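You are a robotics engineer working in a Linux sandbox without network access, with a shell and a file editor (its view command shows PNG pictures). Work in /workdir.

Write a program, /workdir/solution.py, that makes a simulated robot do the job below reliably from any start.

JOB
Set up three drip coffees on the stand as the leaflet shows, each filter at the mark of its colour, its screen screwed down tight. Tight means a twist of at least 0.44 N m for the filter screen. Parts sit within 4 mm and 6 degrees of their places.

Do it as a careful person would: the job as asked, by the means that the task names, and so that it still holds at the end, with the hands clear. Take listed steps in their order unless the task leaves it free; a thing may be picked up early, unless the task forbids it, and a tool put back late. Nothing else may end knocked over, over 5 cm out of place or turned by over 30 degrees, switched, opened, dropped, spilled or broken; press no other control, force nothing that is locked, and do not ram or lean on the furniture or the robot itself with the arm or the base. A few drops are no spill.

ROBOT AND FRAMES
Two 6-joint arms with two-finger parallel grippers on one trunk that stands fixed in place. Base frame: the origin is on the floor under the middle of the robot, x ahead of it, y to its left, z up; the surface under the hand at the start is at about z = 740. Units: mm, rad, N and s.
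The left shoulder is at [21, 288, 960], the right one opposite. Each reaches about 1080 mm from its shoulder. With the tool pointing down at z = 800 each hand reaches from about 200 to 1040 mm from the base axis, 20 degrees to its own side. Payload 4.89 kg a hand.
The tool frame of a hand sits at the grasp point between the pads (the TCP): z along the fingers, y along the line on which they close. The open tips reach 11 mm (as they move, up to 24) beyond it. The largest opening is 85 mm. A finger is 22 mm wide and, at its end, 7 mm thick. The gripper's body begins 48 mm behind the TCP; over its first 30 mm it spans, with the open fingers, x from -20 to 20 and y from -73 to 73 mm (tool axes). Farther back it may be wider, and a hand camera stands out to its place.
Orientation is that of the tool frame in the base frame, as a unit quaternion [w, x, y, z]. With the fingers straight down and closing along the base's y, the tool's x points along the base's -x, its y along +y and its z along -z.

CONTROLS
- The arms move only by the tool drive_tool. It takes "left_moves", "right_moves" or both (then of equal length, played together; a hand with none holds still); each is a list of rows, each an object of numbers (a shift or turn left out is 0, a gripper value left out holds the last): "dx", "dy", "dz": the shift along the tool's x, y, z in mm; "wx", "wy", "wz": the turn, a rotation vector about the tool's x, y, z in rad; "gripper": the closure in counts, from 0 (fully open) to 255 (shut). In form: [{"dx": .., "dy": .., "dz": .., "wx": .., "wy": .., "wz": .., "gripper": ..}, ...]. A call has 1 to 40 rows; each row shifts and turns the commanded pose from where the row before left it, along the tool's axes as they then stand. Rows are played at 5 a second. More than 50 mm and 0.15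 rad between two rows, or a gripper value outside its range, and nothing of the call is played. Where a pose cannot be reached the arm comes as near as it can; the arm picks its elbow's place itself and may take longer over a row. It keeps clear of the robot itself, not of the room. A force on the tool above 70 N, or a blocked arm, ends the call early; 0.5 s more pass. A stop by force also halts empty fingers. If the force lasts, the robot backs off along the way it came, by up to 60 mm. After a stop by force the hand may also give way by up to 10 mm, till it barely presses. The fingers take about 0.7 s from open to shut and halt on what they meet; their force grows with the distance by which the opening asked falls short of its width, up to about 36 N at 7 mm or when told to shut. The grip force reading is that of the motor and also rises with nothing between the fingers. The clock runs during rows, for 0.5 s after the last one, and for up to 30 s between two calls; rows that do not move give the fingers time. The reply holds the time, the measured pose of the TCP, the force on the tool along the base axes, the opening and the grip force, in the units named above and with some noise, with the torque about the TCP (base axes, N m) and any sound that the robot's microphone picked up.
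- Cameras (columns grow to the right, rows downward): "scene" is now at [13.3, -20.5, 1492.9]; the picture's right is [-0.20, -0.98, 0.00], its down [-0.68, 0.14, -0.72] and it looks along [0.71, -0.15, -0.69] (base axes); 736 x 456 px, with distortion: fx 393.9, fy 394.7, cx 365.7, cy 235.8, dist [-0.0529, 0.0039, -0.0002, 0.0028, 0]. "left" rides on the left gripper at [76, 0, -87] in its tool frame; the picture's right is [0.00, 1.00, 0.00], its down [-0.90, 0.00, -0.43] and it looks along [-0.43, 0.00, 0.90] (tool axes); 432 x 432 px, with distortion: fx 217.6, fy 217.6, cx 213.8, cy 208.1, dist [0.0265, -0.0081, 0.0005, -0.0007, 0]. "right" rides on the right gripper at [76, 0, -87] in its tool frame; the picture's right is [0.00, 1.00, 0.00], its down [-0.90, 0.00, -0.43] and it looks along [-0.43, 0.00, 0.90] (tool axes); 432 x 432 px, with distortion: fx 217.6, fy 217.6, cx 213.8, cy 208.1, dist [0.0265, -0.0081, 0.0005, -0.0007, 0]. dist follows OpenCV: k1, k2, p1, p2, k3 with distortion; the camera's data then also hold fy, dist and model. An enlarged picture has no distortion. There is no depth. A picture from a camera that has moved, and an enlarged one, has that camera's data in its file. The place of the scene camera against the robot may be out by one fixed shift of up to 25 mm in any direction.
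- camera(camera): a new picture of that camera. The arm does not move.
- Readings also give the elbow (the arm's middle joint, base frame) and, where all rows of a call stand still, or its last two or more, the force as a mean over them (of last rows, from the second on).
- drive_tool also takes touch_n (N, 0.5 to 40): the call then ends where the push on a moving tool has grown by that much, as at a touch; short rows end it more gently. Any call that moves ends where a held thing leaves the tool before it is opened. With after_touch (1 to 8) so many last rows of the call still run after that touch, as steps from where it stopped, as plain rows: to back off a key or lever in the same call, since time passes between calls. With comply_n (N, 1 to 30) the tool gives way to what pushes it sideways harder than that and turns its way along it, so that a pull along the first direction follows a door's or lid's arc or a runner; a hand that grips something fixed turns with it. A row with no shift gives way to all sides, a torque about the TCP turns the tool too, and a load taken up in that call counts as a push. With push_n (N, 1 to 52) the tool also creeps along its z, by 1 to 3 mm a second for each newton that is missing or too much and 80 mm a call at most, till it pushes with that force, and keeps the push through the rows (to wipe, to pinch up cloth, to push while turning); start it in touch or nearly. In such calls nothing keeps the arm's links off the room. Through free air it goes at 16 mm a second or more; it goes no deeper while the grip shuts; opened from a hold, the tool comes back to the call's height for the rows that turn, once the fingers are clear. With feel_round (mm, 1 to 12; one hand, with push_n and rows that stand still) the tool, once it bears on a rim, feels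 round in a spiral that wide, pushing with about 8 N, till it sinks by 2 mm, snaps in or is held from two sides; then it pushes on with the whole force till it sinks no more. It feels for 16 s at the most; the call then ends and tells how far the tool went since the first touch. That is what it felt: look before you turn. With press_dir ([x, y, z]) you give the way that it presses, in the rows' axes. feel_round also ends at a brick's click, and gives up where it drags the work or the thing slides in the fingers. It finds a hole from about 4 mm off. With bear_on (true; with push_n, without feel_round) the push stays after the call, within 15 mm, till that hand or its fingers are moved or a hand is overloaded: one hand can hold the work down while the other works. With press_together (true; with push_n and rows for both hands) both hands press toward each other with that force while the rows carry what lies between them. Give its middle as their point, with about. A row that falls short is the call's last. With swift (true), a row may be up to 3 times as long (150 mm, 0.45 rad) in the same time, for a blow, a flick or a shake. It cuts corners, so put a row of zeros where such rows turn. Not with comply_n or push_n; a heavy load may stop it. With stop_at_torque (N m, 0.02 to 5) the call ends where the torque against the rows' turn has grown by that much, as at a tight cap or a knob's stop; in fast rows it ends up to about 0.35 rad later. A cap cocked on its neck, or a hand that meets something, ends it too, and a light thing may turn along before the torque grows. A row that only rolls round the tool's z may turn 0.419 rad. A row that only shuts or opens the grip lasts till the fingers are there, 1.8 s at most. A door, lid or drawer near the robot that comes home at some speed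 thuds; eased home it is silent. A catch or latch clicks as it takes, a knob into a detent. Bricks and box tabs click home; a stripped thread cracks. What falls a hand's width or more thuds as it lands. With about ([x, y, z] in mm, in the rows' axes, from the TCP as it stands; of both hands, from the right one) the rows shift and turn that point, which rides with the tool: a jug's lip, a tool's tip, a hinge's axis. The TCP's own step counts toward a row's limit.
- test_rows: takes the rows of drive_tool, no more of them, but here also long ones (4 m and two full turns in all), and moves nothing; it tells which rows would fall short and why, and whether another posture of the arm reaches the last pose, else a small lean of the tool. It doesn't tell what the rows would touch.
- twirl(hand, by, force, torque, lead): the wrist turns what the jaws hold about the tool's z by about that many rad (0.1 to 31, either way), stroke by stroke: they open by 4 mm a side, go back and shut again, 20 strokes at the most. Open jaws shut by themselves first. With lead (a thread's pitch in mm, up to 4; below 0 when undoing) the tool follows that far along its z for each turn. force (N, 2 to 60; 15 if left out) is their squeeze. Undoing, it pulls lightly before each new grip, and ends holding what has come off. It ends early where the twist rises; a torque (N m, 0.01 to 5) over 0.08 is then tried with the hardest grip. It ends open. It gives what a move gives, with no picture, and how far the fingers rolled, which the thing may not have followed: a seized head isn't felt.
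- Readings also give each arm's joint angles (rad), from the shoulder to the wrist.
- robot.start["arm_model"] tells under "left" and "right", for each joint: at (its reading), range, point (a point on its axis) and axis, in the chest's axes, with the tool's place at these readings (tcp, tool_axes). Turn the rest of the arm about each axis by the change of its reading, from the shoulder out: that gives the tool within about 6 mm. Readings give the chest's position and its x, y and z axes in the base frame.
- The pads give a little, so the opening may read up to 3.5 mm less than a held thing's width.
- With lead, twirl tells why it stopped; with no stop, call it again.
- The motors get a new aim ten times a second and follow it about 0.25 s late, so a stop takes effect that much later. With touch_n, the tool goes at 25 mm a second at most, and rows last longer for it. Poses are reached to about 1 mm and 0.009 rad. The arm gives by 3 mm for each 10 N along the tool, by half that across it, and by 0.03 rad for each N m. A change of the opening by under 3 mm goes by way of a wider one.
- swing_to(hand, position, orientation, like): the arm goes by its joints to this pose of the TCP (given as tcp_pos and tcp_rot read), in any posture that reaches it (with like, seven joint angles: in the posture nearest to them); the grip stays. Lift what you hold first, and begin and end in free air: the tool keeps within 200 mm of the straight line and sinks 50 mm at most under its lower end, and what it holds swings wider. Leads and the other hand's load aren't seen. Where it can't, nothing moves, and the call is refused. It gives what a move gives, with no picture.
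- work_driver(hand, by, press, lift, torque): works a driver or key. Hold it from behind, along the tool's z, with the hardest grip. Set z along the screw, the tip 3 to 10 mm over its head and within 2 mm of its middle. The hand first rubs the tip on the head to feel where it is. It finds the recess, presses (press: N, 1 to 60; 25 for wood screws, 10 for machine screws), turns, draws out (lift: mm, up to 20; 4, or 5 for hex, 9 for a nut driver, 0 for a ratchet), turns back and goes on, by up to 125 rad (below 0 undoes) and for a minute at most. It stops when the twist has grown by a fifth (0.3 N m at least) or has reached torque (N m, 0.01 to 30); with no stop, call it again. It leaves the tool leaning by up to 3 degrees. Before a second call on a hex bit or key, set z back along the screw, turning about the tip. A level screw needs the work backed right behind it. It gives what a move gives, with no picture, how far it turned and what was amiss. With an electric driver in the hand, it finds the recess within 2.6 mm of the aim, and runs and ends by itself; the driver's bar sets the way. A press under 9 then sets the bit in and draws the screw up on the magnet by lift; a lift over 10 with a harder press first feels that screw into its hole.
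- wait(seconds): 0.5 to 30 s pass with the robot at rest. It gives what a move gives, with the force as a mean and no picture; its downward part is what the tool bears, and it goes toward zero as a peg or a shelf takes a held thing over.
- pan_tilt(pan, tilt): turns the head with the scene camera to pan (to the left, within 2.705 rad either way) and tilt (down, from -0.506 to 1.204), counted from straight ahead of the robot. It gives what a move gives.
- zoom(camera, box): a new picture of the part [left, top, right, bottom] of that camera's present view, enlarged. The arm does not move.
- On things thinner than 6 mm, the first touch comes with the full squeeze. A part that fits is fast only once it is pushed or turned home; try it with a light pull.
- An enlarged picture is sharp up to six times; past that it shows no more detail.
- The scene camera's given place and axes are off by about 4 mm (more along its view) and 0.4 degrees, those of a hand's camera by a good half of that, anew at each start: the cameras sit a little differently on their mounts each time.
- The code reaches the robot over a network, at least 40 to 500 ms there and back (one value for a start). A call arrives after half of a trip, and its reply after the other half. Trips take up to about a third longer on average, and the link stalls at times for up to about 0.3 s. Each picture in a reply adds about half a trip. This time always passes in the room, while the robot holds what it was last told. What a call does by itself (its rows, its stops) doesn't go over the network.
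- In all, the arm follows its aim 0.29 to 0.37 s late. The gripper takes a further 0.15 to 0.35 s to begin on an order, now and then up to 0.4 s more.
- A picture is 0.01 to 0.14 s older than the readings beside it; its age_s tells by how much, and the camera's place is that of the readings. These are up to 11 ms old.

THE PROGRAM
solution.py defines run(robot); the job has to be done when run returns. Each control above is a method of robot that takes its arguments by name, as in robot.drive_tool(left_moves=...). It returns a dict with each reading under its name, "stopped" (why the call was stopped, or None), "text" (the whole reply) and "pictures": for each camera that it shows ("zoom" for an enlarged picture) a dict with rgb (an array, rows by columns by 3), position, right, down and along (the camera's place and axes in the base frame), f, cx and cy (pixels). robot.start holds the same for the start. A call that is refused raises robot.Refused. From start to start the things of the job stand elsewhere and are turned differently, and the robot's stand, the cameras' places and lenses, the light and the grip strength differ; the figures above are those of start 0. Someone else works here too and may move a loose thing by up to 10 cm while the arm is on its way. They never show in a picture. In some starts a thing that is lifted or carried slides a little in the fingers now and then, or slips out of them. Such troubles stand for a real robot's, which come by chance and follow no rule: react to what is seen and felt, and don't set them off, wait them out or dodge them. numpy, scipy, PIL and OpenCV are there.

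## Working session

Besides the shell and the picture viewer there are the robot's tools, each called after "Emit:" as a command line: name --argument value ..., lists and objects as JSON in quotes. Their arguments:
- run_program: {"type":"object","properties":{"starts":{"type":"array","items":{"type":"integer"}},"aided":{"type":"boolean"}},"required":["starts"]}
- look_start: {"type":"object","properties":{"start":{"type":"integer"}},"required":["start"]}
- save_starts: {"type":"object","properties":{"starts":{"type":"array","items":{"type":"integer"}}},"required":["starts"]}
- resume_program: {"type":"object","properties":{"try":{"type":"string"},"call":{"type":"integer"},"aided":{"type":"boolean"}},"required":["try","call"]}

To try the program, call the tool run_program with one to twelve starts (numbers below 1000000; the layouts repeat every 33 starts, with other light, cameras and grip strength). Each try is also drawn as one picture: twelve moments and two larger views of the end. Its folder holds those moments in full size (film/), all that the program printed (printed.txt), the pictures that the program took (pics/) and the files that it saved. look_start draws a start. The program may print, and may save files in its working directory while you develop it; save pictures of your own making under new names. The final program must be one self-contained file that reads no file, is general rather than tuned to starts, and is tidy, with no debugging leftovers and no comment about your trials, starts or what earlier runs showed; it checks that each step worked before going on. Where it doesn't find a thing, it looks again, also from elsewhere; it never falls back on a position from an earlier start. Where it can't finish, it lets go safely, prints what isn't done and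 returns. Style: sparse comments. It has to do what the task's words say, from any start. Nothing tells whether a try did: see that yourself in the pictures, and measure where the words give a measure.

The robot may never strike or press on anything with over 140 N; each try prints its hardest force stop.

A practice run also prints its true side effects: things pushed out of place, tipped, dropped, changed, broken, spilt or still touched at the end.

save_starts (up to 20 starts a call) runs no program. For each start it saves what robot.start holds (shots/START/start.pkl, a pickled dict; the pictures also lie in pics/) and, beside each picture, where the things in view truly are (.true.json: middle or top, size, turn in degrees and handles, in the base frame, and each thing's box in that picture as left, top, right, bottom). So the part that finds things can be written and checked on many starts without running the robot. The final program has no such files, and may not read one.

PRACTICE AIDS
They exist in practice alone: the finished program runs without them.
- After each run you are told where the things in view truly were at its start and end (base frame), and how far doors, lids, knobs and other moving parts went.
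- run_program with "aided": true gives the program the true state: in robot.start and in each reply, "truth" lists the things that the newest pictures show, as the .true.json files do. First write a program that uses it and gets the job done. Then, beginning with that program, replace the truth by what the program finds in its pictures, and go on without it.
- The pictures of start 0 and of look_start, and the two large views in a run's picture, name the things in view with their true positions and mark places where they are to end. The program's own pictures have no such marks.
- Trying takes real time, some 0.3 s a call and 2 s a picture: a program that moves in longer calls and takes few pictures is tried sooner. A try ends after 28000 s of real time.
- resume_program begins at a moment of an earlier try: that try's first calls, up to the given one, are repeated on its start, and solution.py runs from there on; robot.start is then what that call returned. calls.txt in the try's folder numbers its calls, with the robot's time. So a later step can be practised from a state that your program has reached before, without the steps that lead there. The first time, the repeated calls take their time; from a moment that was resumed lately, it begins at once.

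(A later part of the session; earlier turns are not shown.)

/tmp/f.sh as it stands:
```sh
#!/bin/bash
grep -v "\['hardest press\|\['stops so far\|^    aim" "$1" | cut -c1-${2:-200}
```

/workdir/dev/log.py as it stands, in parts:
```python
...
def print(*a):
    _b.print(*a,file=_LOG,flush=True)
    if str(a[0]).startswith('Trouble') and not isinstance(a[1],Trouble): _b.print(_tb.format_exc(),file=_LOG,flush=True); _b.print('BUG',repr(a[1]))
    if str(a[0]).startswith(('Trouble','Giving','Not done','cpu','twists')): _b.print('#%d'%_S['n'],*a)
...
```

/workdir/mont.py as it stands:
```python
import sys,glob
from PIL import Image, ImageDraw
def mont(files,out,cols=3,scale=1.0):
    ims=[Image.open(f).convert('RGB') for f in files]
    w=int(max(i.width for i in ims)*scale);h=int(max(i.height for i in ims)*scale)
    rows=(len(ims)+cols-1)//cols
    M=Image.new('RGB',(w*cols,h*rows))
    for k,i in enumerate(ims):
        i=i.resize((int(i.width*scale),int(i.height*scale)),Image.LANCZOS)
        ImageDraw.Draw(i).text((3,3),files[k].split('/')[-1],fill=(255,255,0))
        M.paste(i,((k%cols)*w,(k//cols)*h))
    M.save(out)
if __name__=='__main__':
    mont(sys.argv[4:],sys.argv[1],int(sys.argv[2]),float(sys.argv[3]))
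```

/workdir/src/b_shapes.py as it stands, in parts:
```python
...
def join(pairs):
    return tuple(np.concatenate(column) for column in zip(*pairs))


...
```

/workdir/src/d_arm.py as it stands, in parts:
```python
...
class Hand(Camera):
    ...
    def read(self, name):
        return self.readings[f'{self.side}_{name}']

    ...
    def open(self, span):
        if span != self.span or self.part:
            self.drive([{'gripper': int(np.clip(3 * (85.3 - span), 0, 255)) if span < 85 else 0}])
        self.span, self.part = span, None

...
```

```bash
cd /workdir; /tmp/f.sh runs/023_start5/log.txt 190 | sed -n '352,456p'
```

```text
    #651 tw False 0.46 -0.46 [-14.4, -7.5, 62.1] [707.5, -125.4, 870.8] 16.8 hd -133 ([('cup', 148.0), ('een', 136.0)], 651)
    #652 tw False 0.48 -0.46 [-12.7, -5.0, 62.8] [707.6, -125.3, 870.8] 16.8 hd -137 ([('cup', 148.0), ('een', 136.0)], 652)
    #653 tw False 0.42 -0.45 [-9.8, -4.6, 61.0] [707.8, -125.2, 870.8] 15.8 hd -140 ([('cup', 148.0), ('een', 136.0)], 653)
    #654 tw False 0.36 -0.4 [-10.4, -4.3, 62.7] [708.4, -125.0, 870.8] 15.8 hd -143 ([('cup', 148.0), ('een', 136.0)], 654)
    #655 tw False 0.34 -0.4 [-10.0, -4.2, 60.3] [708.9, -124.9, 870.8] 15.8 hd -147 ([('cup', 148.0), ('een', 136.0)], 655)
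    #656 tw False 0.41 -0.34 [-7.3, -3.3, 61.4] [708.8, -124.8, 870.8] 15.8 hd -150 ([('cup', 148.0), ('een', 136.0)], 656)
    #657 tw False 0.49 -0.43 [-5.8, -4.6, 62.3] [709.2, -124.8, 870.8] 15.8 hd -154 ([('cup', 148.0), ('een', 136.0)], 657)
    #658 tw False 0.53 -0.41 [-6.0, -1.7, 61.1] [709.6, -125.0, 870.9] 16.3 hd -157 ([('cup', 148.0), ('een', 136.0)], 658)
    #659 tw False 0.42 -0.42 [-4.7, -1.6, 59.9] [709.9, -125.0, 870.8] 16.8 hd -161 ([('cup', 148.0), ('een', 136.0)], 659)
  twist {0: np.float64(0.57), 1: np.float64(0.5675), 2: np.float64(0.51)}
 1117/2311 #668 carry red lid cost 4.7 0
 1117/2311 #668 PICK red lid [ 816. -455.  765.] right head 30 lean 10 
  #672 refine LOOSE red lid 0.86 [ 815.6 -455.9  766.5] moved [-0.1 -0.2  0. ] tilt 0.5 truth d=[0.6 0.1 0.5] tilt 0
    #674 feel right False short [ 0.  -0.5  0.7] F [-0.2, 0.3, 0.3]
    close right 18 True 17.6
 1132/2325 #676 PLACE red lid [ 892.2 -121.   889. ] 0 head 60
  #678 refine STANDING red cup 0.43 [ 892.2 -116.6  851.6] moved [ 0.   4.4 -0.4] tilt 0.4 truth d=[-0.8  3.4 -0.4] tilt 0
  #678 refine LOOSE red cup 0.68 [ 893.8 -117.6  853. ] moved [1.6 3.4 1. ] tilt 5.6 truth d=[0.8 2.4 1. ] tilt 0
Trouble: the red cup does not sit right
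 1135/2332 #678 SET_ASIDE
 1135/2332 #678 PLACE red lid [ 804.5 -392.2  766. ] None head 45
  #682 refine HELD red lid 0.56 [ 807.4 -393.1  782.1] moved [ 0.6 -0.4 -0.3] tilt 2.0 truth d=[ 0.4 -0.1  0.1] tilt 0
    held [-3.4  0.7 32.7] [  8.1  -0.9 -56.7] open 17.6
    #694 feel right True short [ 0.5 -1.3 12.4] F [-0.9, 0.1, -0.2]
  #697 refine LOOSE red lid 0.85 [ 804.4 -393.5  766.1] moved [-0.1 -1.3  0.1] tilt 0.4 truth d=[ 0.4 -0.5  0.1] tilt 0
  #704 locate scene screen tint from [1054.  124.  768.] 0.34 ([1062.8, 123.1, 759.5], 'tilt 98') truth d=[ 169.8  243.1 -106.5] tilt 0
  #705 locate scene screen tint from [1057. -237.  760.] 0.34 ([1061.4, -234.8, 759.4], 'tilt 97') truth d=[ 168.4 -114.8 -106.6] tilt 0
  #706 locate scene screen tint from [1075.  521.  765.] 0.31 ([1076.7, 525.0, 759.7], 'tilt 127') truth d=[ 183.7  645.  -106.3] tilt 0
  #707 locate scene screen tint from [1062.  132.  760.] 0.32 ([1064.5, 122.0, 759.4], 'tilt 95') truth d=[ 171.5  242.  -106.6] tilt 0
  #708 locate scene screen tint from [ 801. -192.  760.] 0.32 ([792.9, -193.6, 760.5], 'tilt 108') truth d=[  -5.1  -73.6 -105.5] tilt 0
 1165/2460 #708 stand [ 795.97 -114.99   -3.11] ['red', 'gold', 'blue'] table [ 6.5945e+02 -6.7210e+01 -1.0000e-02] leaflet [1084.11, -55.97, -0.02] boards [[868.81, 246.34, -0.01], [863.18,
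  truth []
  loose [('gold lid', [691.0, -328.0, 762.0], 1), ('blue lid', [1038.0, -377.0, 763.0], 2), ('red cup', [894.0, -118.0, 853.0], 6), ('red lid', [804.0, -395.0, 763.0], 1)]
 1165/2460 #708 SEARCH
  #711 locate right screen tint from [855.  -9. 766.] 0.13 ([866.3, 23.6, 768.0], 'tilt 155') truth d=[-26.7 143.6 -98. ] tilt 0
  #712 locate right screen tint from [ 692. -145.  908.] 0.64 ([706.7, -124.5, 865.4], 'tilt 4') truth d=[ 1.7  2.5 -0.6] tilt 0
  #713 locate right screen tint from [1023.  -82.  768.] 0.24 ([1021.8, -90.4, 768.4], 'tilt 83') truth d=[128.8  29.6 -97.6] tilt 0
  #714 locate right screen tint from [894.  25. 766.] 0.23 ([885.2, 18.5, 769.5], 'tilt 90') truth d=[ -7.8 138.5 -96.5] tilt 0
  #715 locate right screen tint from [ 858. -105.  784.] 0.23 ([852.1, -108.6, 781.3], 'tilt 90') truth d=[-40.9  11.4 -84.7] tilt 0
  #718 locate right screen tint from [ 885. -572.  767.] 0.21 ([909.6, -561.3, 762.7], 'tilt 131') truth d=[  16.6 -441.3 -103.3] tilt 0
  #719 locate right screen tint from [ 972. -433.  760.] 0.24 ([962.6, -412.1, 777.4], 'tilt 14') truth d=[  69.6 -292.1  -88.6] tilt 0
  #720 locate right screen tint from [ 906. -562.  765.] 0.22 ([908.2, -563.6, 764.2], 'tilt 131') truth d=[  15.2 -443.6 -101.8] tilt 0
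  #721 locate right screen tint from [ 984. -525.  761.] 0.30 ([994.5, -525.2, 758.0], 'tilt 101') truth d=[ 101.5 -405.2 -108. ] tilt 0
  #722 locate right screen tint from [ 899. -596.  767.] 0.21 ([908.6, -563.4, 764.0], 'tilt 131') truth d=[  15.6 -443.4 -102. ] tilt 0
  #725 locate right screen tint from [ 699. -152.  902.] 0.27 ([701.9, -139.5, 900.0], 'tilt 29') truth d=[ -3.1 -12.5  34. ] tilt 0
  #726 locate right screen tint from [ 905. -260.  768.] 0.20 ([922.3, -260.5, 766.3], 'tilt 131') truth d=[  29.3 -140.5  -99.7] tilt 0
  #727 locate right screen tint from [ 940. -258.  767.] 0.18 ([968.1, -254.7, 765.0], 'tilt 158') truth d=[  75.1 -134.7 -101. ] tilt 0
  #728 locate right screen tint from [744. -89. 781.] 0.22 ([728.7, -69.2, 783.7], 'tilt 19') truth d=[ 23.7  57.8 -82.3] tilt 0
  #732 locate left screen tint from [981. 162. 770.] 0.26 ([983.1, 163.0, 766.9], 'tilt 90') truth d=[ 90.1 283.  -99.1] tilt 0
  #733 locate left screen tint from [845. -82. 784.] 0.20 ([844.9, -78.7, 790.2], 'tilt 90') truth d=[ 46.9  41.3 -75.8] tilt 0
  #734 locate left screen tint from [682. -52. 760.] 0.34 ([683.2, -48.8, 760.5], 'tilt 92') truth d=[ -21.8   78.2 -105.5] tilt 0
  #735 locate left screen tint from [1002.  122.  767.] 0.21 ([988.0, 155.4, 766.7], 'tilt 90') truth d=[ 95.  275.4 -99.3] tilt 0
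  #736 locate left screen tint from [836. -76. 783.] 0.21 ([800.5, -86.4, 779.7], 'tilt 90') truth d=[  2.5  33.6 -86.3] tilt 0
  #739 locate left screen tint from [904. 512. 768.] 0.17 ([922.2, 510.3, 774.1], 'tilt 90') truth d=[ 29.2 630.3 -91.9] tilt 0
  #740 locate left screen tint from [927. 514. 769.] 0.19 ([923.6, 513.4, 772.8], 'tilt 90') truth d=[ 30.6 633.4 -93.2] tilt 0
  #741 locate left screen tint from [957. 170. 760.] 0.29 ([948.2, 164.3, 755.2], 'tilt 119') truth d=[  55.2  284.3 -110.8] tilt 0
  #742 locate left screen tint from [939. 168. 761.] 0.18 ([978.3, 167.9, 762.9], 'tilt 90') truth d=[  85.3  287.9 -103.1] tilt 0
  #743 locate left screen tint from [973. 500. 769.] 0.18 ([1007.4, 513.1, 765.2], 'tilt 90') truth d=[ 114.4  633.1 -100.8] tilt 0
  #747 locate right screen tint from [ 951. -474.  768.] 0.26 ([960.2, -482.8, 775.2], 'tilt 162') truth d=[  67.2 -362.8  -90.8] tilt 0
  #748 locate right screen tint from [ 948. -477.  767.] 0.25 ([960.0, -482.9, 774.0], 'tilt 162') truth d=[  67.  -362.9  -92. ] tilt 0
  #749 locate right screen tint from [1064. -584.  769.] 0.18 ([1034.0, -593.6, 769.5], 'tilt 93') truth d=[ 141.  -473.6  -96.5] tilt 0
  #750 locate right screen tint from [1034. -622.  768.] 0.19 ([1031.8, -610.6, 772.8], 'tilt 160') truth d=[ 138.8 -490.6  -93.2] tilt 0
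  #753 locate right screen tint from [ 958. -119.  760.] 0.40 ([956.1, -118.2, 757.3], 'tilt 106') truth d=[  63.1    1.8 -108.7] tilt 0
  #754 locate right screen tint from [ 908. -183.  759.] 0.21 ([892.6, -206.2, 758.2], 'tilt 159') truth d=[  -0.4  -86.2 -107.8] tilt 0
  #755 locate right screen tint from [931. -99. 761.] 0.22 ([913.2, -82.1, 772.2], 'tilt 112') truth d=[ 20.2  37.9 -93.8] tilt 0
  #756 locate right screen tint from [ 960. -234.  767.] 0.24 ([958.9, -231.0, 753.7], 'tilt 154') truth d=[  65.9 -111.  -112.3] tilt 0
  #757 locate right screen tint from [1078. -425.  766.] 0.19 ([1107.0, -409.3, 768.9], 'tilt 26') truth d=[ 214.  -289.3  -97.1] tilt 0
  #761 locate left screen tint from [1108.  212.  758.] 0.47 ([1103.3, 224.0, 760.8], 'tilt 112') truth d=[ 210.3  344.  -105.2] tilt 0
  #762 locate left screen tint from [1108.  290.  764.] 0.34 ([1091.8, 259.7, 758.1], 'tilt 112') truth d=[ 198.8  379.7 -107.9] tilt 0
  #763 locate left screen tint from [1051.  260.  760.] 0.39 ([1031.3, 267.3, 760.8], 'tilt 112') truth d=[ 138.3  387.3 -105.2] tilt 0
  #764 locate left screen tint from [874.  55. 764.] 0.31 ([875.1, 54.1, 761.8], 'tilt 134') truth d=[ -17.9  174.1 -104.2] tilt 0
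  #765 locate left screen tint from [963.  70. 761.] 0.33 ([953.1, 55.1, 759.5], 'tilt 113') truth d=[  60.1  175.1 -106.5] tilt 0
 1365/2805 #765 stand [ 795.97 -114.99   -3.11] ['red', 'gold', 'blue'] table [ 6.5945e+02 -6.7210e+01 -1.0000e-02] leaflet [1084.11, -55.97, -0.02] boards [[868.81, 246.34, -0.01], [863.18,
  truth []
  loose [('gold lid', [697.0, -330.0, 761.0], 0), ('blue lid', [1048.0, -376.0, 761.0], 1), ('red cup', [894.0, -118.0, 853.0], 6), ('red lid', [805.0, -395.0, 763.0], 0), ('screen', [1103.0
 1365/2805 #765 PUT_RIGHT
 1365/2805 #765 carry red cup cost 4.6 None
 1365/2805 #765 PICK red cup [ 894. -118.  853.] right head 300 lean 0 
  #770 refine LOOSE red cup 0.72 [ 893.1 -119.5  852.3] moved [-0.7 -1.9 -0.7] tilt 0.3 truth d=[0.1 0.5 0.3] tilt 0
    #772 feel right False short [ 0.8 -0.8  1.1] F [-1.2, 0.7, 0.4]
    close right 56 True 54.6
 1398/2835 #774 PLACE red cup [ 804.5 -267.2  773. ] None head 285
  #778 refine HELD red cup 0.59 [ 804.6 -265.6  789.7] moved [ 0.1  1.4 -0.7] tilt 1.2 truth d=[-0.4  1.4 -0.3] tilt 1
    held [-2.7 -0.4 21.4] [  1.2   0.3 -57.3] open 54.6
    #780 feel right True short [-0.1  0.7 11.9] F [0.8, 0.1, 0.0]
  #783 refine LOOSE red cup 0.75 [ 804.5 -266.3  772.3] moved [ 0.   0.9 -0.7] tilt 1.1 truth d=[ 0.5  0.7 -0.7] tilt 0
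 1410/2859 #783 PUT_RIGHT
 1410/2861 #783 carry screen cost 17.0 None
 1410/2861 #783 PICK screen [1103.  224.  761.] left head 45 lean -58 broad
Trouble: index 0 is out of bounds for axis 0 with size 0
Traceback (most recent call last):
  File "solution.py", line 1719, in work
    if not self.advance():
           ~~~~~~~~~~~~^^
  File "solution.py", line 1665, in advance
    self.put_right(max(strays, key=lambda part: part.pose[2]))
    ~~~~~~~~~~~~~~^^^^^^^^^^^^^^^^^^^^^^^^^^^^^^^^^^^^^^^^^^^^
  File "solution.py", line 1787, in g
    r=f(*a,**k)
  File "solution.py", line 1489, in put_right
    self.carry(part, plans, spot)
    ~~~~~~~~~~^^^^^^^^^^^^^^^^^^^
  File "solution.py", line 1787, in g
    r=f(*a,**k)
  File "solution.py", line 1432, in carry
```

```bash
cd /workdir; cat > dev/tw.py <<'E'
import re,sys
for f in sys.argv[1:]:
    L=open(f).read().split('\n'); out=None
    for l in L:
        if 'TIGHTEN' in l: out=[]; first=None; last=None; tot=0; n=0
        m=re.match(r"\s+#\d+ tw (\w+) (\S+) (\S+) \[(.*?)\] \[(.*?)\] (\S+) hd (\S+) \(\[(.*)\], ",l)
        if m and out is not None:
            y=dict(re.findall(r"\('(\w+)', (\S+?)\)",m[8]))
            if len(y)<2: continue
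            rel=float(y['cup'])-float(y['een']); z=float(m[5].split(',')[2])
            if last is not None:
                d=(rel-last+30)%360-30; tot+=d
            last=rel
            if z>880: out.append('%d%s'%(tot,'!'*(m[1]=='True')))
            elif float(m[4].split(',')[2])>40 and (not out[-1].startswith('%d:'%tot)): out.append('%d:%.2f'%(tot,float(m[2])))
            n+=1
        if l.startswith('  twist') and out: print(f.split('/')[1],n,' '.join(out),'=>',re.findall(r'\((.*?)\)',l)[-1][:4]); out=None
E
python dev/tw.py runs/023_start{5,13,16}/log.txt; grep -n "^678 " runs/023_start5/calls.txt; python - <<'E'
import glob,os
d='/workdir/runs/023_start5/'
calls=[int(l.split()[0]) for l in open(d+'calls.txt') if l.split() and l.split()[-1]=='zoom']
pics=sorted(glob.glob(d+'pics/*_zoom.png'),key=lambda f:int(os.path.basename(f).split('_')[0]))
P=dict(zip(calls,pics)); print(P[678],P[110],P[761]); os.system('cd /workdir; python mont.py pics/a.png 3 1 %s %s %s'%(P[678],P[110],P[761]))
E
```

```text
023_start5 48 0 322 638 738! 741:0.28 744:0.34 747:0.43 750:0.47 752:0.50 755:0.49 758:0.51 759:0.49 758:0.50 759:0.58 758:0.61 759:0.67 => 0.57
023_start5 29 0 320 642 737! 740:0.34 743:0.43 745:0.43 746:0.47 748:0.49 749:0.41 748:0.43 749:0.59 751:0.61 752:0.70 => 0.56
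023_start5 54 0 321 641 735! 735:-0.02 737:0.25 739:0.27 742:0.36 744:0.43 746:0.48 747:0.50 748:0.62 750:0.62 751:0.60 750:0.57 751:0.46 750:0.36 751:0.42 750:0.43 751:0.48 750:0.40 751:0.47 750:0.02 751:0.35 750:0.51 751:0.54 => 0.51
023_start13 15 0 321 642 740! 742:0.25 745:0.35 748:0.42 751:0.49 754:0.34 757:0.57 759:0.59 => 0.61
023_start13 28 0 320 640 735! 738:0.29 741:0.22 744:0.42 746:0.56 747:0.53 748:0.47 749:0.50 750:0.52 751:0.60 752:0.60 751:0.56 752:0.53 => 0.57
023_start13 13 0 321 642 738! 739:-0.02 741:0.30 743:0.39 745:0.45 748:0.56 750:0.61 752:0.66 => 0.60
023_start16 50 0 320 640 722! 726:0.01 729:0.07 732:0.09 736:0.22 739:0.30 741:0.43 744:0.49 747:0.54 748:0.51 749:0.56 750:0.57 => 0.56
678:678 1134.7 s zoom
/workdir/runs/023_start5/pics/728_zoom.png /workdir/runs/023_start5/pics/133_zoom.png /workdir/runs/023_start5/pics/815_zoom.png
```

View /workdir/pics/a.png

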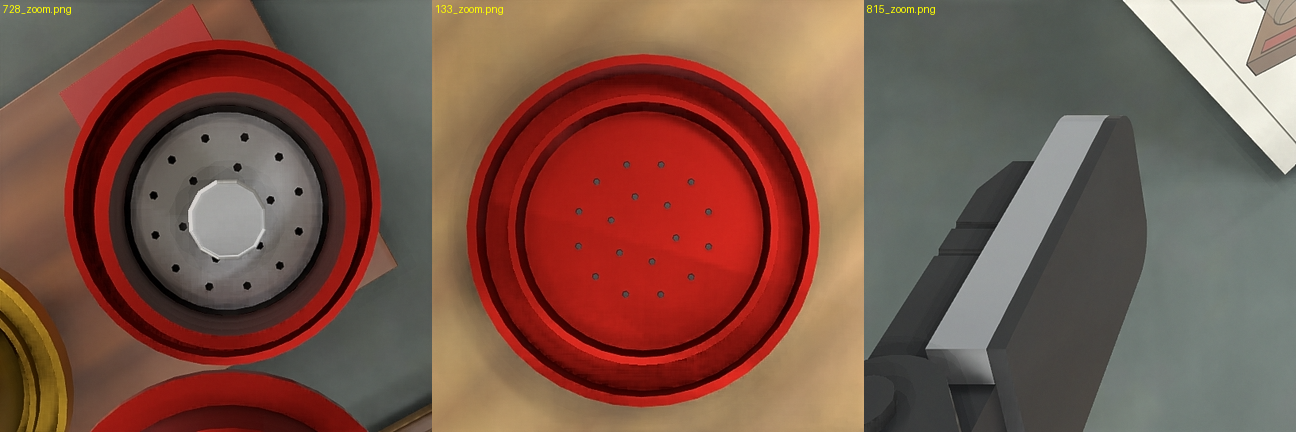

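```bash
cd /workdir && wc -l src/*.py dev/*.py && cat src/a_geom.py src/b_shapes.py
```

```text
    88 src/a_geom.py
   156 src/b_shapes.py
   254 src/c_vision.py
   400 src/d_arm.py
   193 src/e_plan.py
   660 src/f_job.py
    16 dev/chk.py
    26 dev/ds.py
    15 dev/err.py
    80 dev/log.py
    53 dev/m1.py
    12 dev/m2.py
    21 dev/m3.py
    22 dev/m4.py
    12 dev/m5.py
    14 dev/m6.py
    21 dev/m7.py
     7 dev/m8.py
    20 dev/meas.py
    34 dev/mock.py
     3 dev/only_survey.py
    15 dev/ov.py
    26 dev/radii.py
    48 dev/sim.py
    19 dev/t1.py
    16 dev/t2.py
    30 dev/t3.py
    22 dev/t4.py
    15 dev/t5.py
    13 dev/t6.py
    16 dev/t7.py
    12 dev/t8.py
    17 dev/tw.py
    24 dev/vt.py
   106 dev/x0.py
    43 dev/x1.py
  2529 total
"""Sets up three drip coffees on their stand: glass, saucer, cup, screen (screwed tight), lid."""
from contextlib import contextmanager, suppress
from copy import copy
from functools import lru_cache
from itertools import product

import cv2
import numpy as np
from scipy.optimize import least_squares, linear_sum_assignment
from scipy.spatial import cKDTree
from scipy.spatial.transform import Rotation

TABLE = 740.0
UP = np.array([0.0, 0.0, 1.0])
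COLOURS = ('red', 'gold', 'blue')
PAINTS = COLOURS + ('dark', 'milk', 'steel', 'wood', 'bamboo', 'paper', 'tint')


class Trouble(Exception):
    """A step did not work."""


class NoWay(Trouble):
    """No free path was found, and nothing has moved."""


# ---------------------------------------------------------------- geometry

def norm(v):
    return np.linalg.norm(v, axis=-1)


def unit(v):
    return v / np.maximum(norm(v), 1e-9)[..., None]


def dot(a, b):
    return (a * b).sum(-1)


def turn(vector):
    vector = np.asarray(vector, float)
    return Rotation.from_rotvec(vector.reshape(-1, 3)).as_matrix().reshape(vector.shape + (3,))


def turn_vector(matrix):
    return Rotation.from_matrix(matrix).as_rotvec()


def spin(angle):
    return turn(np.multiply.outer(angle, UP))


def swing_vector(a, b):
    """The shortest rotation that takes direction a to direction b."""
    axis = np.cross(a, b) + (1e-8, 0, 0)
    return unit(axis) * np.arctan2(norm(axis), dot(a, b))[..., None]


def swing(a, b):
    return turn(swing_vector(a, b))


def axis_of(pose):
    """A pose is the place of a thing's middle and its turn as a rotation vector."""
    return turn(pose[..., 3:])[..., 2]


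def pose_of(middle, axis=UP):
    return np.concatenate(np.broadcast_arrays(middle, swing_vector(UP, axis)), -1)


def apply(matrix, vector):
    return (matrix @ np.asarray(vector)[..., None])[..., 0]


def grid(*axes):
    return np.stack(np.meshgrid(*axes, indexing='ij'), -1).reshape(-1, len(axes))


def ring(radius, z, count):
    a = (np.arange(count) + 0.5) * 2 * np.pi / count
    return np.stack([radius * np.cos(a), radius * np.sin(a), np.full(count, float(z))], 1)


def ramp(x, low, high):
    return np.clip((x - low) / (high - low), 0, 1)


# ---------------------------------------------------------------- shapes

def circle_edge(radius, z, spacing, centre=(0, 0, 0)):
    points = ring(radius, z, max(10, int(2 * np.pi * radius / spacing)))
    return points + centre, unit(np.cross(UP, points))


def line_edges(corners, spacing):
    edges = []
    for a, b in zip(np.array(corners[:-1], float), np.array(corners[1:], float)):
        count = max(1, round(norm(b - a) / spacing))
        along = (np.arange(count)[:, None] + 0.5) / count
        edges.append((a + along * (b - a), np.tile(unit(b - a), (count, 1))))
    return edges


def rectangle(x, y, width, depth, z):
    return [(x + i * width / 2, y + j * depth / 2, z) for i, j in ((-1, -1), (1, -1), (1, 1), (-1, 1), (-1, -1))]


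def join(pairs):
    return tuple(np.concatenate(column) for column in zip(*pairs))


class Rigid:
    """A thing that turns only about the vertical: its edges, and spots of known paint."""
    moved, offset = np.add, np.subtract

    def __init__(self, edges, spots):
        self.outline = join(edges) + join([(np.array(p, float), np.full(len(p), PAINTS.index(paint)))
                                           for paint, p in spots])
        self.radius = norm(self.outline[0]).max()

    def piece(self, x, reach):
        """Only so much of it as lies near a place along its length."""
        points, tangents, spots, paints = self.outline
        edges, painted = (np.abs(p[:, 0] - x) < reach for p in (points, spots))
        piece = copy(self)
        piece.outline = points[edges], tangents[edges], spots[painted], paints[painted]
        return piece

    def views(self, eye, poses):
        for group in np.array_split(np.arange(len(poses)), len(poses) // 20000 + 1):
            yield group, spin(poses[group, 5]), self.outline


class Lathe:
    """A round part. Profiles are (radius, height, paint of the face that follows), from its foot."""

    def __init__(self, name, profile, blocks, rests, shell=()):
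        self.name, self.blocks, self.rests = name, blocks, np.radians(rests)
        self.radius = max(r for r, _, _ in blocks)
        self.height = max(top for _, _, top in blocks)
        self.faces = [(np.array(a[:2], float), np.array(b[:2], float), a[2])
                      for line in (profile, shell) for a, b in zip(line, line[1:])]
        section = np.zeros((4 * 80, 4 * 45), np.uint8)
        cv2.fillPoly(section, [np.array([(4 * r, 4 * z + 8) for r, z, _ in profile], np.int32)], 1)
        self.section = cv2.erode(section, np.ones((5, 5), np.uint8)).astype(bool)

    def depth(self, tilt):
        """How far its lowest point lies under its middle."""
        return max(r * np.sin(tilt) + (self.height / 2 - z) * np.cos(tilt) for r, *ends in self.blocks for z in ends)

    def unrest(self, tilt):
        """From 0 to 1, how far a tilt is from one at which it lies still."""
        return ramp(np.abs(tilt - self.rests).min(), 0.25, 0.5)

    def in_sight(self, points, eye):
        rays = points[:, None] + unit(eye - points)[:, None] * np.arange(1, 90, 0.8)[:, None]
        r = np.clip(4 * norm(rays[..., :2]) + 0.5, 0, self.section.shape[1] - 1).astype(int)
        z = np.clip(4 * rays[..., 2] + 8.5, 0, self.section.shape[0] - 1).astype(int)
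        return ~self.section[z, r].any(1)

    @lru_cache(maxsize=None)
    def outline(self, elevation, distance):
        """What an eye in the part's x-z plane sees of it, about the part's middle."""
        middle = UP * self.height / 2
        eye = middle + distance * np.array([np.cos(elevation), 0, np.sin(elevation)])
        spacing = 3 if distance < 500 else 5
        creases = {tuple(end) for face in self.faces for end in face[:2] if end[0] > 2.5}
        edges = [circle_edge(r, z, spacing) for r, z in sorted(creases)]
        spots = []
        for a, b, paint in self.faces:
            out, up = unit(b - a)[::-1] * (1, -1)
            cosine = (a[0] - up * (eye[2] - a[1]) / out) / max(eye[0], 1e-3) if out > 0.1 else 1
            if abs(cosine) < 1 and norm(b - a) > 4:
                for sine in np.sqrt(1 - cosine ** 2) * np.array([-1, 1]):
                    edges += line_edges([(r * cosine, r * sine, z) for r, z in (a, b)],
                                        0.6 * spacing / max(np.cos(elevation), 0.1))
            for r, _, z in line_edges([(a[0], 0, a[1]), (b[0], 0, b[1])], 8)[0][0]:
                points = ring(r, z, max(3, int(r * min(norm(b - a), 8) / 14)))
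                facing = dot(out * unit(points * (1, 1, 0)) + up * UP, unit(eye - points)) > 0.25
                if paint:
                    spots.append((points[facing], np.full(facing.sum(), PAINTS.index(paint))))
        (points, tangents), (spots, paints) = join(edges), join(spots)
        seen, shown = self.in_sight(points, eye), self.in_sight(spots, eye)
        return points[seen] - middle, tangents[seen], spots[shown] - middle, paints[shown]

    def views(self, eye, poses):
        axis, to_eye = axis_of(poses), eye - poses[:, :3]
        side = unit(np.cross(axis, to_eye) + 1e-6)
        frames = np.stack([np.cross(side, axis), side, axis], -1)
        elevation = np.round(np.arcsin(np.clip(dot(axis, unit(to_eye)), -1, 1)) / 0.05)
        keys = elevation + 1j * np.round(8 * np.log(norm(to_eye)))
        for key in np.unique(keys):
            group = np.flatnonzero(keys == key)
            yield group, frames[group], self.outline(0.05 * key.real, np.exp(key.imag / 8))

    @staticmethod
    def moved(poses, steps):
        return pose_of(poses[..., :3] + steps[..., :3], apply(turn(steps[..., 3:]), axis_of(poses)))

    @staticmethod
    def offset(poses, origin):
        return np.concatenate([(poses - origin)[..., :3], swing_vector(axis_of(origin), axis_of(poses))], -1)


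# After each profile: the part as a pile of (radius, bottom, top), and the tilts at which it lies still.
GLASS = Lathe('glass', [(0, 8, 'milk'), (21.4, 8, 'milk'), (22, 22, 'milk'), (0, 22, None)],
              [(28, 0, 72)], (0, 87, 180), shell=[(24, 0, None), (28, 72, None), (25, 72, None)])
SAUCER = Lathe('saucer', [(r, z, 'tint') for r, z in (
    (0, 0), (24, 0), (24, 7), (40, 7), (40, 19), (37.7, 19), (37.7, 10), (31.2, 10), (31.2, 16), (29.3, 16),
    (29.3, 10), (0, 10))], [(24, 0, 7), (40, 7, 19)], (0, 180))
CUP = Lathe('cup', [(0, 0, 'tint'), (28, 0, 'tint'), (28, 50, 'tint'), (25, 50, 'tint'), (25, 18, 'dark'),
                    (0, 18, None)], [(28, 0, 50)], (0, 90, 180))
SCREEN = Lathe('screen', [(r, z, 'steel') for r, z in (
    (0, 0), (23.25, 0), (23.25, 2), (5, 2), (5, 15), (3.8, 15), (3.8, 30), (7.8, 30), (7.8, 42), (0, 42))],
    [(23, 0, 3), (8, 3, 42)], (0, 111))
LID = Lathe('lid', [(r, z, 'tint') for r, z in (
    (0, 0), (24, 0), (24, 6), (29.5, 6), (29.5, 8), (24, 8), (24, 19), (20, 22))]
    + [(9, 22, 'dark'), (9, 36, 'dark'), (0, 36, None)], [(29.5, 0, 8), (24, 8, 22), (9, 22, 36)], (0, 126))
TINTED = (SAUCER, CUP, LID)
STEPS = (GLASS, SAUCER, CUP, SCREEN, LID)
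# Height of each part's foot in the stack; the screen's is where it meets the thread.
SEATS = {GLASS: TABLE + 12, SAUCER: TABLE + 77, CUP: TABLE + 87, SCREEN: TABLE + 110, LID: TABLE + 131}
THREAD = 5.0

WELLS = grid([-94.0, 0.0, 94.0], [8.0], [12.0])
MARKS = [grid(x + np.array([-15, 0, 15]), [-40], [12]) for x in WELLS[:, 0]]
STAND = Rigid(line_edges(rectangle(0, 0, 270, 110, 12), 10)
              + [circle_edge(25.7, 0, 5, well) for well in WELLS]
              + [edge for x in WELLS[:, 0] for edge in line_edges(rectangle(x, -40, 50, 18, 12), 6)],
              [('wood', grid([-128, -47, 47, 128], [-20, 15, 45], [12])), ('tint', np.concatenate(MARKS))])
BOARD = Rigid([edge for depth, z in ((318, 6), (330, 6)) for edge in line_edges(rectangle(0, 0, 250, depth, z), 12)
               if abs(edge[1][0, 0]) > 0.5]
              + [edge for x, z in ((125, 4), (-125, 4), (-125, -4))
                 for edge in line_edges([(x, -159, z), (x, 159, z)], 12)],
              [('bamboo', grid([-115, -60, 60, 115], np.linspace(-145, 145, 6), [4])),
               ('steel', grid([-145, 145], np.linspace(-145, 145, 6), [-4]))])
LEAFLET = Rigid(line_edges([(0, -213, 0), (0, 213, 0), (150, 213, 265), (150, -213, 265), (0, -213, 0)], 12),
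                [('paper', [(150 * t, y, 265 * t) for t in (0.05, 0.5, 0.92) for y in range(-190, 191, 76)])])
TABLE_TOP = Rigid(line_edges([(600, 600, 0), (50, 600, 0)], 15) + line_edges([(0, 550, 0), (0, -550, 0)], 15)
                  + line_edges([(50, -600, 0), (600, -600, 0)], 15),
                  [('steel', grid([15, 200, 400], [-575, 575], [0]))])
```

```bash
cd /workdir && cat src/c_vision.py
```

```text
# ---------------------------------------------------------------- vision

class Picture:
    """An enlarged picture, ready for matching: edges by direction, and how much each pixel shows each paint."""
    BINS, FINE = 12, 5

    def __init__(self, shot, mount=np.zeros(6)):
        self.given = np.array(shot['position']), np.stack([shot['right'], shot['down'], shot['along']], 1)
        self.f, self.centre = float(shot['f']), np.array([shot['cx'], shot['cy']])
        self.size = np.array(shot['rgb'].shape[1::-1])
        self.remount(mount)
        rgb = cv2.GaussianBlur(np.asarray(shot['rgb'], np.float32), (0, 0), 0.9)
        self.find_edges(rgb)
        self.find_paints(rgb)

    def remount(self, mount):
        eye, axes = self.given
        self.eye, self.axes = eye + axes @ mount[:3], axes @ turn(mount[3:])

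    def find_edges(self, rgb):
        gx, gy = (cv2.Sobel(rgb, cv2.CV_32F, *order) / 8 for order in ((1, 0), (0, 1)))
        channel = np.argmax(gx ** 2 + gy ** 2, -1)[..., None]
        gx, gy = (np.take_along_axis(g, channel, -1)[..., 0] for g in (gx, gy))
        strength = np.hypot(gx, gy)
        floor = max(1.5, 2.2 * np.percentile(strength, 30))
        edges = cv2.Canny(np.int16(50 * gx), np.int16(50 * gy), 50 * floor, 90 * floor, L2gradient=True)
        v, u = np.nonzero(edges)
        heading = np.arctan2(gy[v, u], gx[v, u])
        self.gaps = np.empty((self.BINS,) + edges.shape, np.uint8)
        for k, gap in enumerate(self.gaps):
            along = np.cos(2 * heading - 2 * np.pi * k / self.BINS) > 0.8
            blank = np.ones(edges.shape, np.uint8)
            blank[v[along], u[along]] = 0
            gap[:] = np.minimum(self.FINE * cv2.distanceTransform(blank, cv2.DIST_L2, 5), 255)
        self.gaps[:, [0, -1]] = self.gaps[:, :, [0, -1]] = 255
        self.edges = np.stack([u, v], 1).astype(float)
        self.tree = cKDTree(self.signature(self.edges, heading))

    @staticmethod
    def signature(pixels, heading):
        return np.c_[pixels, 5 * np.cos(2 * heading), 5 * np.sin(2 * heading)]

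    def find_paints(self, rgb):
        r, g, b = np.moveaxis(rgb + 4, -1, 0)
        top = np.maximum(np.maximum(r, g), b)
        vivid = 1 - np.minimum(np.minimum(r, g), b) / top
        maps = {'red': ramp(1 - np.maximum(g, b) / r, 0.4, 0.6),
                'gold': ramp(1 - b / g, 0.42, 0.58) * ramp(g / r, 0.52, 0.62) * ramp(g / r, 1.05, 0.95),
                'blue': ramp(1 - r / b, 0.3, 0.5) * ramp(g / b, 0.95, 0.8),
                'dark': ramp(top, 150, 100) * ramp(vivid, 0.65, 0.45),
                'milk': ramp(np.minimum(r, g), 120, 175) * ramp(vivid, 0.36, 0.26) * ramp(b / g, 1.04, 0.97),
                'steel': ramp(vivid, 0.45, 0.2),
                'wood': ramp(g / r, 0.86, 0.76) * ramp(g / r, 0.42, 0.52) * ramp(b / g, 1.1, 1.0),
                'bamboo': ramp(vivid, 0.25, 0.35) * ramp(g / r, 0.66, 0.73) * ramp(g / r, 0.97, 0.9),
                'paper': ramp(top, 140, 190) * ramp(vivid, 0.28, 0.18)}
        maps['tint'] = np.max([maps[c] for c in COLOURS], 0)
        self.paints = np.stack([np.uint8(255 * maps[p]) for p in PAINTS])
        self.paints[:, [0, -1]] = self.paints[:, :, [0, -1]] = 0

    def project(self, points):
        local = (points - self.eye) @ self.axes
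        return self.centre + self.f * local[..., :2] / np.maximum(local[..., 2:], 1)

    def scale(self, points):
        """Pixels to a millimetre."""
        return self.f / np.maximum((points - self.eye) @ self.axes[:, 2], 1)

    def shows(self, points, border=0):
        pixels = self.project(points)
        return ((pixels > border) & (pixels < self.size - 1 - border)).all(-1)

    def read(self, maps, layer, x, y):
        """Looks maps up at the slopes x, y from the camera's axis."""
        u, v = (np.clip(self.f * slope + (c + 0.5), 0, n - 1).astype(np.int32)
                for slope, c, n in zip((x, y), self.centre.tolist(), self.size.tolist()))
        return maps.ravel()[(layer * maps.shape[1] + v) * maps.shape[2] + u]

    def batches(self, shape, poses):
        """For like poses: their numbers, middles and axes as the camera sees them, and the model's outline."""
        for group, frames, outline in shape.views(self.eye, poses):
            middles = np.float32((poses[group, :3] - self.eye) @ self.axes).T[..., None]
            frames = np.float32(self.axes.T @ frames).transpose(1, 0, 2)
            for i in range(0, len(group), 400):
                yield group[i:i + 400], middles[:, i:i + 400], frames[:, i:i + 400], outline

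    def paint_match(self, shape, poses, colour='tint'):
        match = np.zeros(len(poses))
        for batch, middle, frames, (_, _, spots, paints) in self.batches(shape, poses):
            layer = np.where(paints == PAINTS.index('tint'), PAINTS.index(colour), paints)
            x, y, z = middle + frames @ np.float32(spots.T)
            match[batch] = self.read(self.paints, layer, x / z, y / z).sum(1) / (255 * max(1, len(spots)))
        return match

    def edge_match(self, shape, poses, slack):
        match = np.zeros(len(poses))
        for batch, middle, frames, (points, tangents, _, _) in self.batches(shape, poses):
            (x, y, z), (dx, dy, dz) = middle + frames @ np.float32(points.T), frames @ np.float32(tangents.T)
            x, y = x / z, y / z
            layer = np.rint(np.arctan2(dx - x * dz, y * dz - dy) * (self.BINS / np.pi)).astype(np.int32)
            gap = self.read(self.gaps, layer % self.BINS, x, y) / (self.FINE * (1.2 + slack * self.f / middle[2]))
            match[batch] = np.maximum(0, 1 - gap * gap).mean(1)
        return match

    def pull(self, points, tangents, slack):
        """The picture's edges nearest to a model's: their places, normals and weights."""
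        pixels = self.project(points)
        along = self.project(points + 0.1 * tangents) - pixels
        heading = np.arctan2(along[:, 0], -along[:, 1])
        gap, nearest = self.tree.query(self.signature(pixels, heading))
        weight = 1 / (1 + (gap / (1.2 + slack * self.scale(points))) ** 2) ** 2
        return self.edges[nearest], np.stack([np.cos(heading), np.sin(heading)], 1), weight

    def fit(self, shape, pose, prior, spread, slacks):
        """Slides a model onto the edges. spread is how far each figure of the pose may be from the prior."""
        for slack in slacks:
            _, (frame,), (points, tangents, _, _) = next(shape.views(self.eye, pose[None]))
            arms = points @ frame.T
            targets, normals, weight = self.pull(pose[:3] + arms, tangents @ frame.T, slack)
            pixels = self.project(pose[:3] + arms)
            slope = np.stack([dot(self.project(pose[:3] + arms + 0.01 * e) - pixels, normals) / 0.01
                              for e in np.eye(3)], 1)
            slope = np.c_[slope, np.cross(arms, slope)]
            weighted = slope.T * weight / 4
            pull = weighted @ dot(targets - pixels, normals) - shape.offset(pose, prior) / spread ** 2
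            pose = shape.moved(pose, np.linalg.solve(weighted @ slope + np.diag(spread ** -2), pull))
        return pose

    def best_fit(self, shape, poses, prior, spread, colour='tint', tries=5, slack=3.0):
        """Fits from the most likely of the poses, then from around the best; gives its score and pose."""
        def rate(poses, slack):
            return self.edge_match(shape, poses, slack) - 0.012 * norm(shape.offset(poses, prior) / spread) ** 2

        rng = np.random.default_rng(0)
        jitter = np.minimum(spread, np.repeat([1.5, 1.8 / shape.radius], 3))
        fits = []
        for _ in range(2):
            order = np.argsort(-rate(poses, slack))[:tries]
            fits += [self.fit(shape, poses[i], prior, spread, np.geomspace(0.8 * slack, 0.3, 6)) for i in order]
            scores = rate(np.array(fits), 0.5)
            best = fits[np.argmax(scores)]
            poses, slack = shape.moved(best, jitter * rng.normal(size=(600, 6))), 1.0
        return scores.max() * np.sqrt(self.paint_match(shape, best[None], colour)[0]), best


def best_of(sights):
    return max(sights, key=lambda sight: sight[0], default=(0.0, None))


def tilts(most):
    """Tilts about a sixth of a radian apart."""
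    return np.concatenate([np.zeros((1, 3))] + [ring(0.17 * k, 0, 6 * k) for k in range(1, most + 1)])


def combine(places, turns):
    return np.c_[np.repeat(places, len(turns), 0), np.tile(turns, (len(places), 1))]


def peaks(poses, scores, apart, count):
    """Groups of good poses, best first, that lie apart from each other."""
    order = np.argsort(-scores)[:4000]
    for _ in range(count):
        if not len(order):
            return
        near = norm(poses[order, :2] - poses[order[0], :2]) < apart
        yield poses[order[near][:40]]
        order = order[~near]


# How far a pose may be from what is expected, in mm and rad.
STANDING = np.array([6, 6, 0.7, 0.01, 0.01, 0.01])
HELD = np.array([8, 8, 8, 0.25, 0.25, 0.25])
LOOSE = np.array([15, 15, 6, 0.3, 0.3, 0.3])
RESTING = np.array([50, 50, 3, 0.25, 0.25, 0.25])
ANYHOW = np.array([50, 50, 6, 1.0, 1.0, 1.0])
SHIFTED = np.array([15, 15, 1e-2, 1e-5, 1e-5, 0.06])
FLAT = np.array([50, 50, 1e-2, 1e-5, 1e-5, 1.0])
EVERY_WAY = np.concatenate([ring(np.sin(a), np.cos(a), max(1, round(18 * np.sin(a))))
                            for a in np.radians([1, 22, 45, 68, 90, 111, 132, 155, 178])])


def refine(picture, part, pose, spread):
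    """(score, pose) of a part that is close to the given pose."""
    near = np.arange(-9, 10, 3)
    turns = tilts(2 if spread[3] > 0.1 else 0) @ turn(pose[3:]).T
    poses = part.shape.moved(pose, combine(grid(near, near, near[np.abs(near) < spread[2]]), turns))
    return picture.best_fit(part.shape, poses, pose, spread, part.colour, tries=8)


def find_parts(picture, shape, colour, area):
    """(score, pose) of likely parts of one kind that stand on the given points of the table."""
    places = np.c_[area, np.full(len(area), TABLE + 5 + shape.height / 2)]
    places = places[picture.shows(places, 0.7 * shape.radius * picture.scale(places)[:, None])]
    upright = combine(places, tilts(0))
    paint = picture.paint_match(shape, upright, colour)
    upright, paint = upright[paint > 0.35], paint[paint > 0.35]
    rough = np.sqrt(paint) * picture.edge_match(shape, upright, 4.0)
    poses = combine(upright[np.argsort(-rough)[:500], :3], tilts(2))
    scores = picture.edge_match(shape, poses, 2.5) * np.sqrt(picture.paint_match(shape, poses, colour))
    return [picture.best_fit(shape, group, group[0] * (1, 1, 1, 0, 0, 0), RESTING, colour, tries=2)
            for group in peaks(poses[scores > 0.4], scores[scores > 0.4], 25, 3 if shape in TINTED else 6)]


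def find_fallen(picture, shape, colour, supports, count, tries):
    """(score, pose) of likely parts of one kind that lie any way up over the given points."""
    supports, rated = supports[picture.shows(supports + 20 * UP)], []
    for axis in EVERY_WAY:
        tilt = np.arccos(axis[2])
        poses = pose_of(supports + UP * shape.depth(tilt), axis)
        paint = picture.paint_match(shape, poses, colour)
        poses, paint = poses[paint > 0.25], paint[paint > 0.25]
        scores = np.sqrt(paint) * picture.edge_match(shape, poses, 4.0) - 0.1 * shape.unrest(tilt)
        best = np.argsort(-scores)[:200]
        rated.append((poses[best], scores[best]))
    fits = (picture.best_fit(shape, group, group[0], ANYHOW, colour, tries, slack=4.0)
            for group in peaks(*join(rated), 25, count))
    return [(score - 0.2 * shape.unrest(norm(pose[3:])), pose) for score, pose in fits]


def find_rigid(picture, shape, xs, ys, z, degrees, slack, spread=FLAT):
    """(score, pose) of the likeliest place of a stand, board, leaflet or table."""
    poses = combine(grid(xs, ys, [z]), grid([0], [0], np.radians(degrees)))
    paint = picture.paint_match(shape, poses)
    poses, paint = poses[np.argsort(-paint)[:15000]], np.sort(paint)[::-1][:15000]
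    return best_of(picture.best_fit(shape, group, group[0], spread, tries=3, slack=slack)
                   for group in peaks(poses, paint * picture.edge_match(shape, poses, slack), 4 * slack, 5))


def calibrate(pictures, stand):
    """How a hand's camera sits on its mount, and the stand's pose, from views of the stand."""
    points, tangents = STAND.outline[:2]
    matches = []
    for picture in pictures:
        near = np.arange(-45, 46, 5)
        score, pose = find_rigid(picture, STAND, stand[0] + near, stand[1] + near, stand[2],
                                 np.degrees(stand[5]) + np.arange(-4, 5, 2), 5.0, FLAT + (0, 0, 4, 0, 0, 0))
        if score > 0.35:
            stand = np.r_[pose[:2], stand[2:5], pose[5]]
            axes = spin(pose[5])
            matches.append((picture, picture.pull(pose[:3] + points @ axes.T, tangents @ axes.T, 0.6)))
    if len(matches) < 2:
        raise Trouble('the hand camera does not see the stand')

    def misses(x):
        out = [x[:6] / (3, 3, 4, 0.005, 0.005, 0.005)]
        for picture, (targets, normals, weight) in matches:
            picture.remount(x[:6])
            pixels = picture.project((x[6], x[7], stand[2]) + points @ spin(x[8]).T)
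            out.append(np.sqrt(weight) * dot(targets - pixels, normals))
        return np.concatenate(out)

    x = least_squares(misses, np.r_[np.zeros(6), stand[[0, 1, 5]]], loss='soft_l1', x_scale='jac').x
    return x[:6], np.r_[x[6:8], stand[2:5], x[8]]
```

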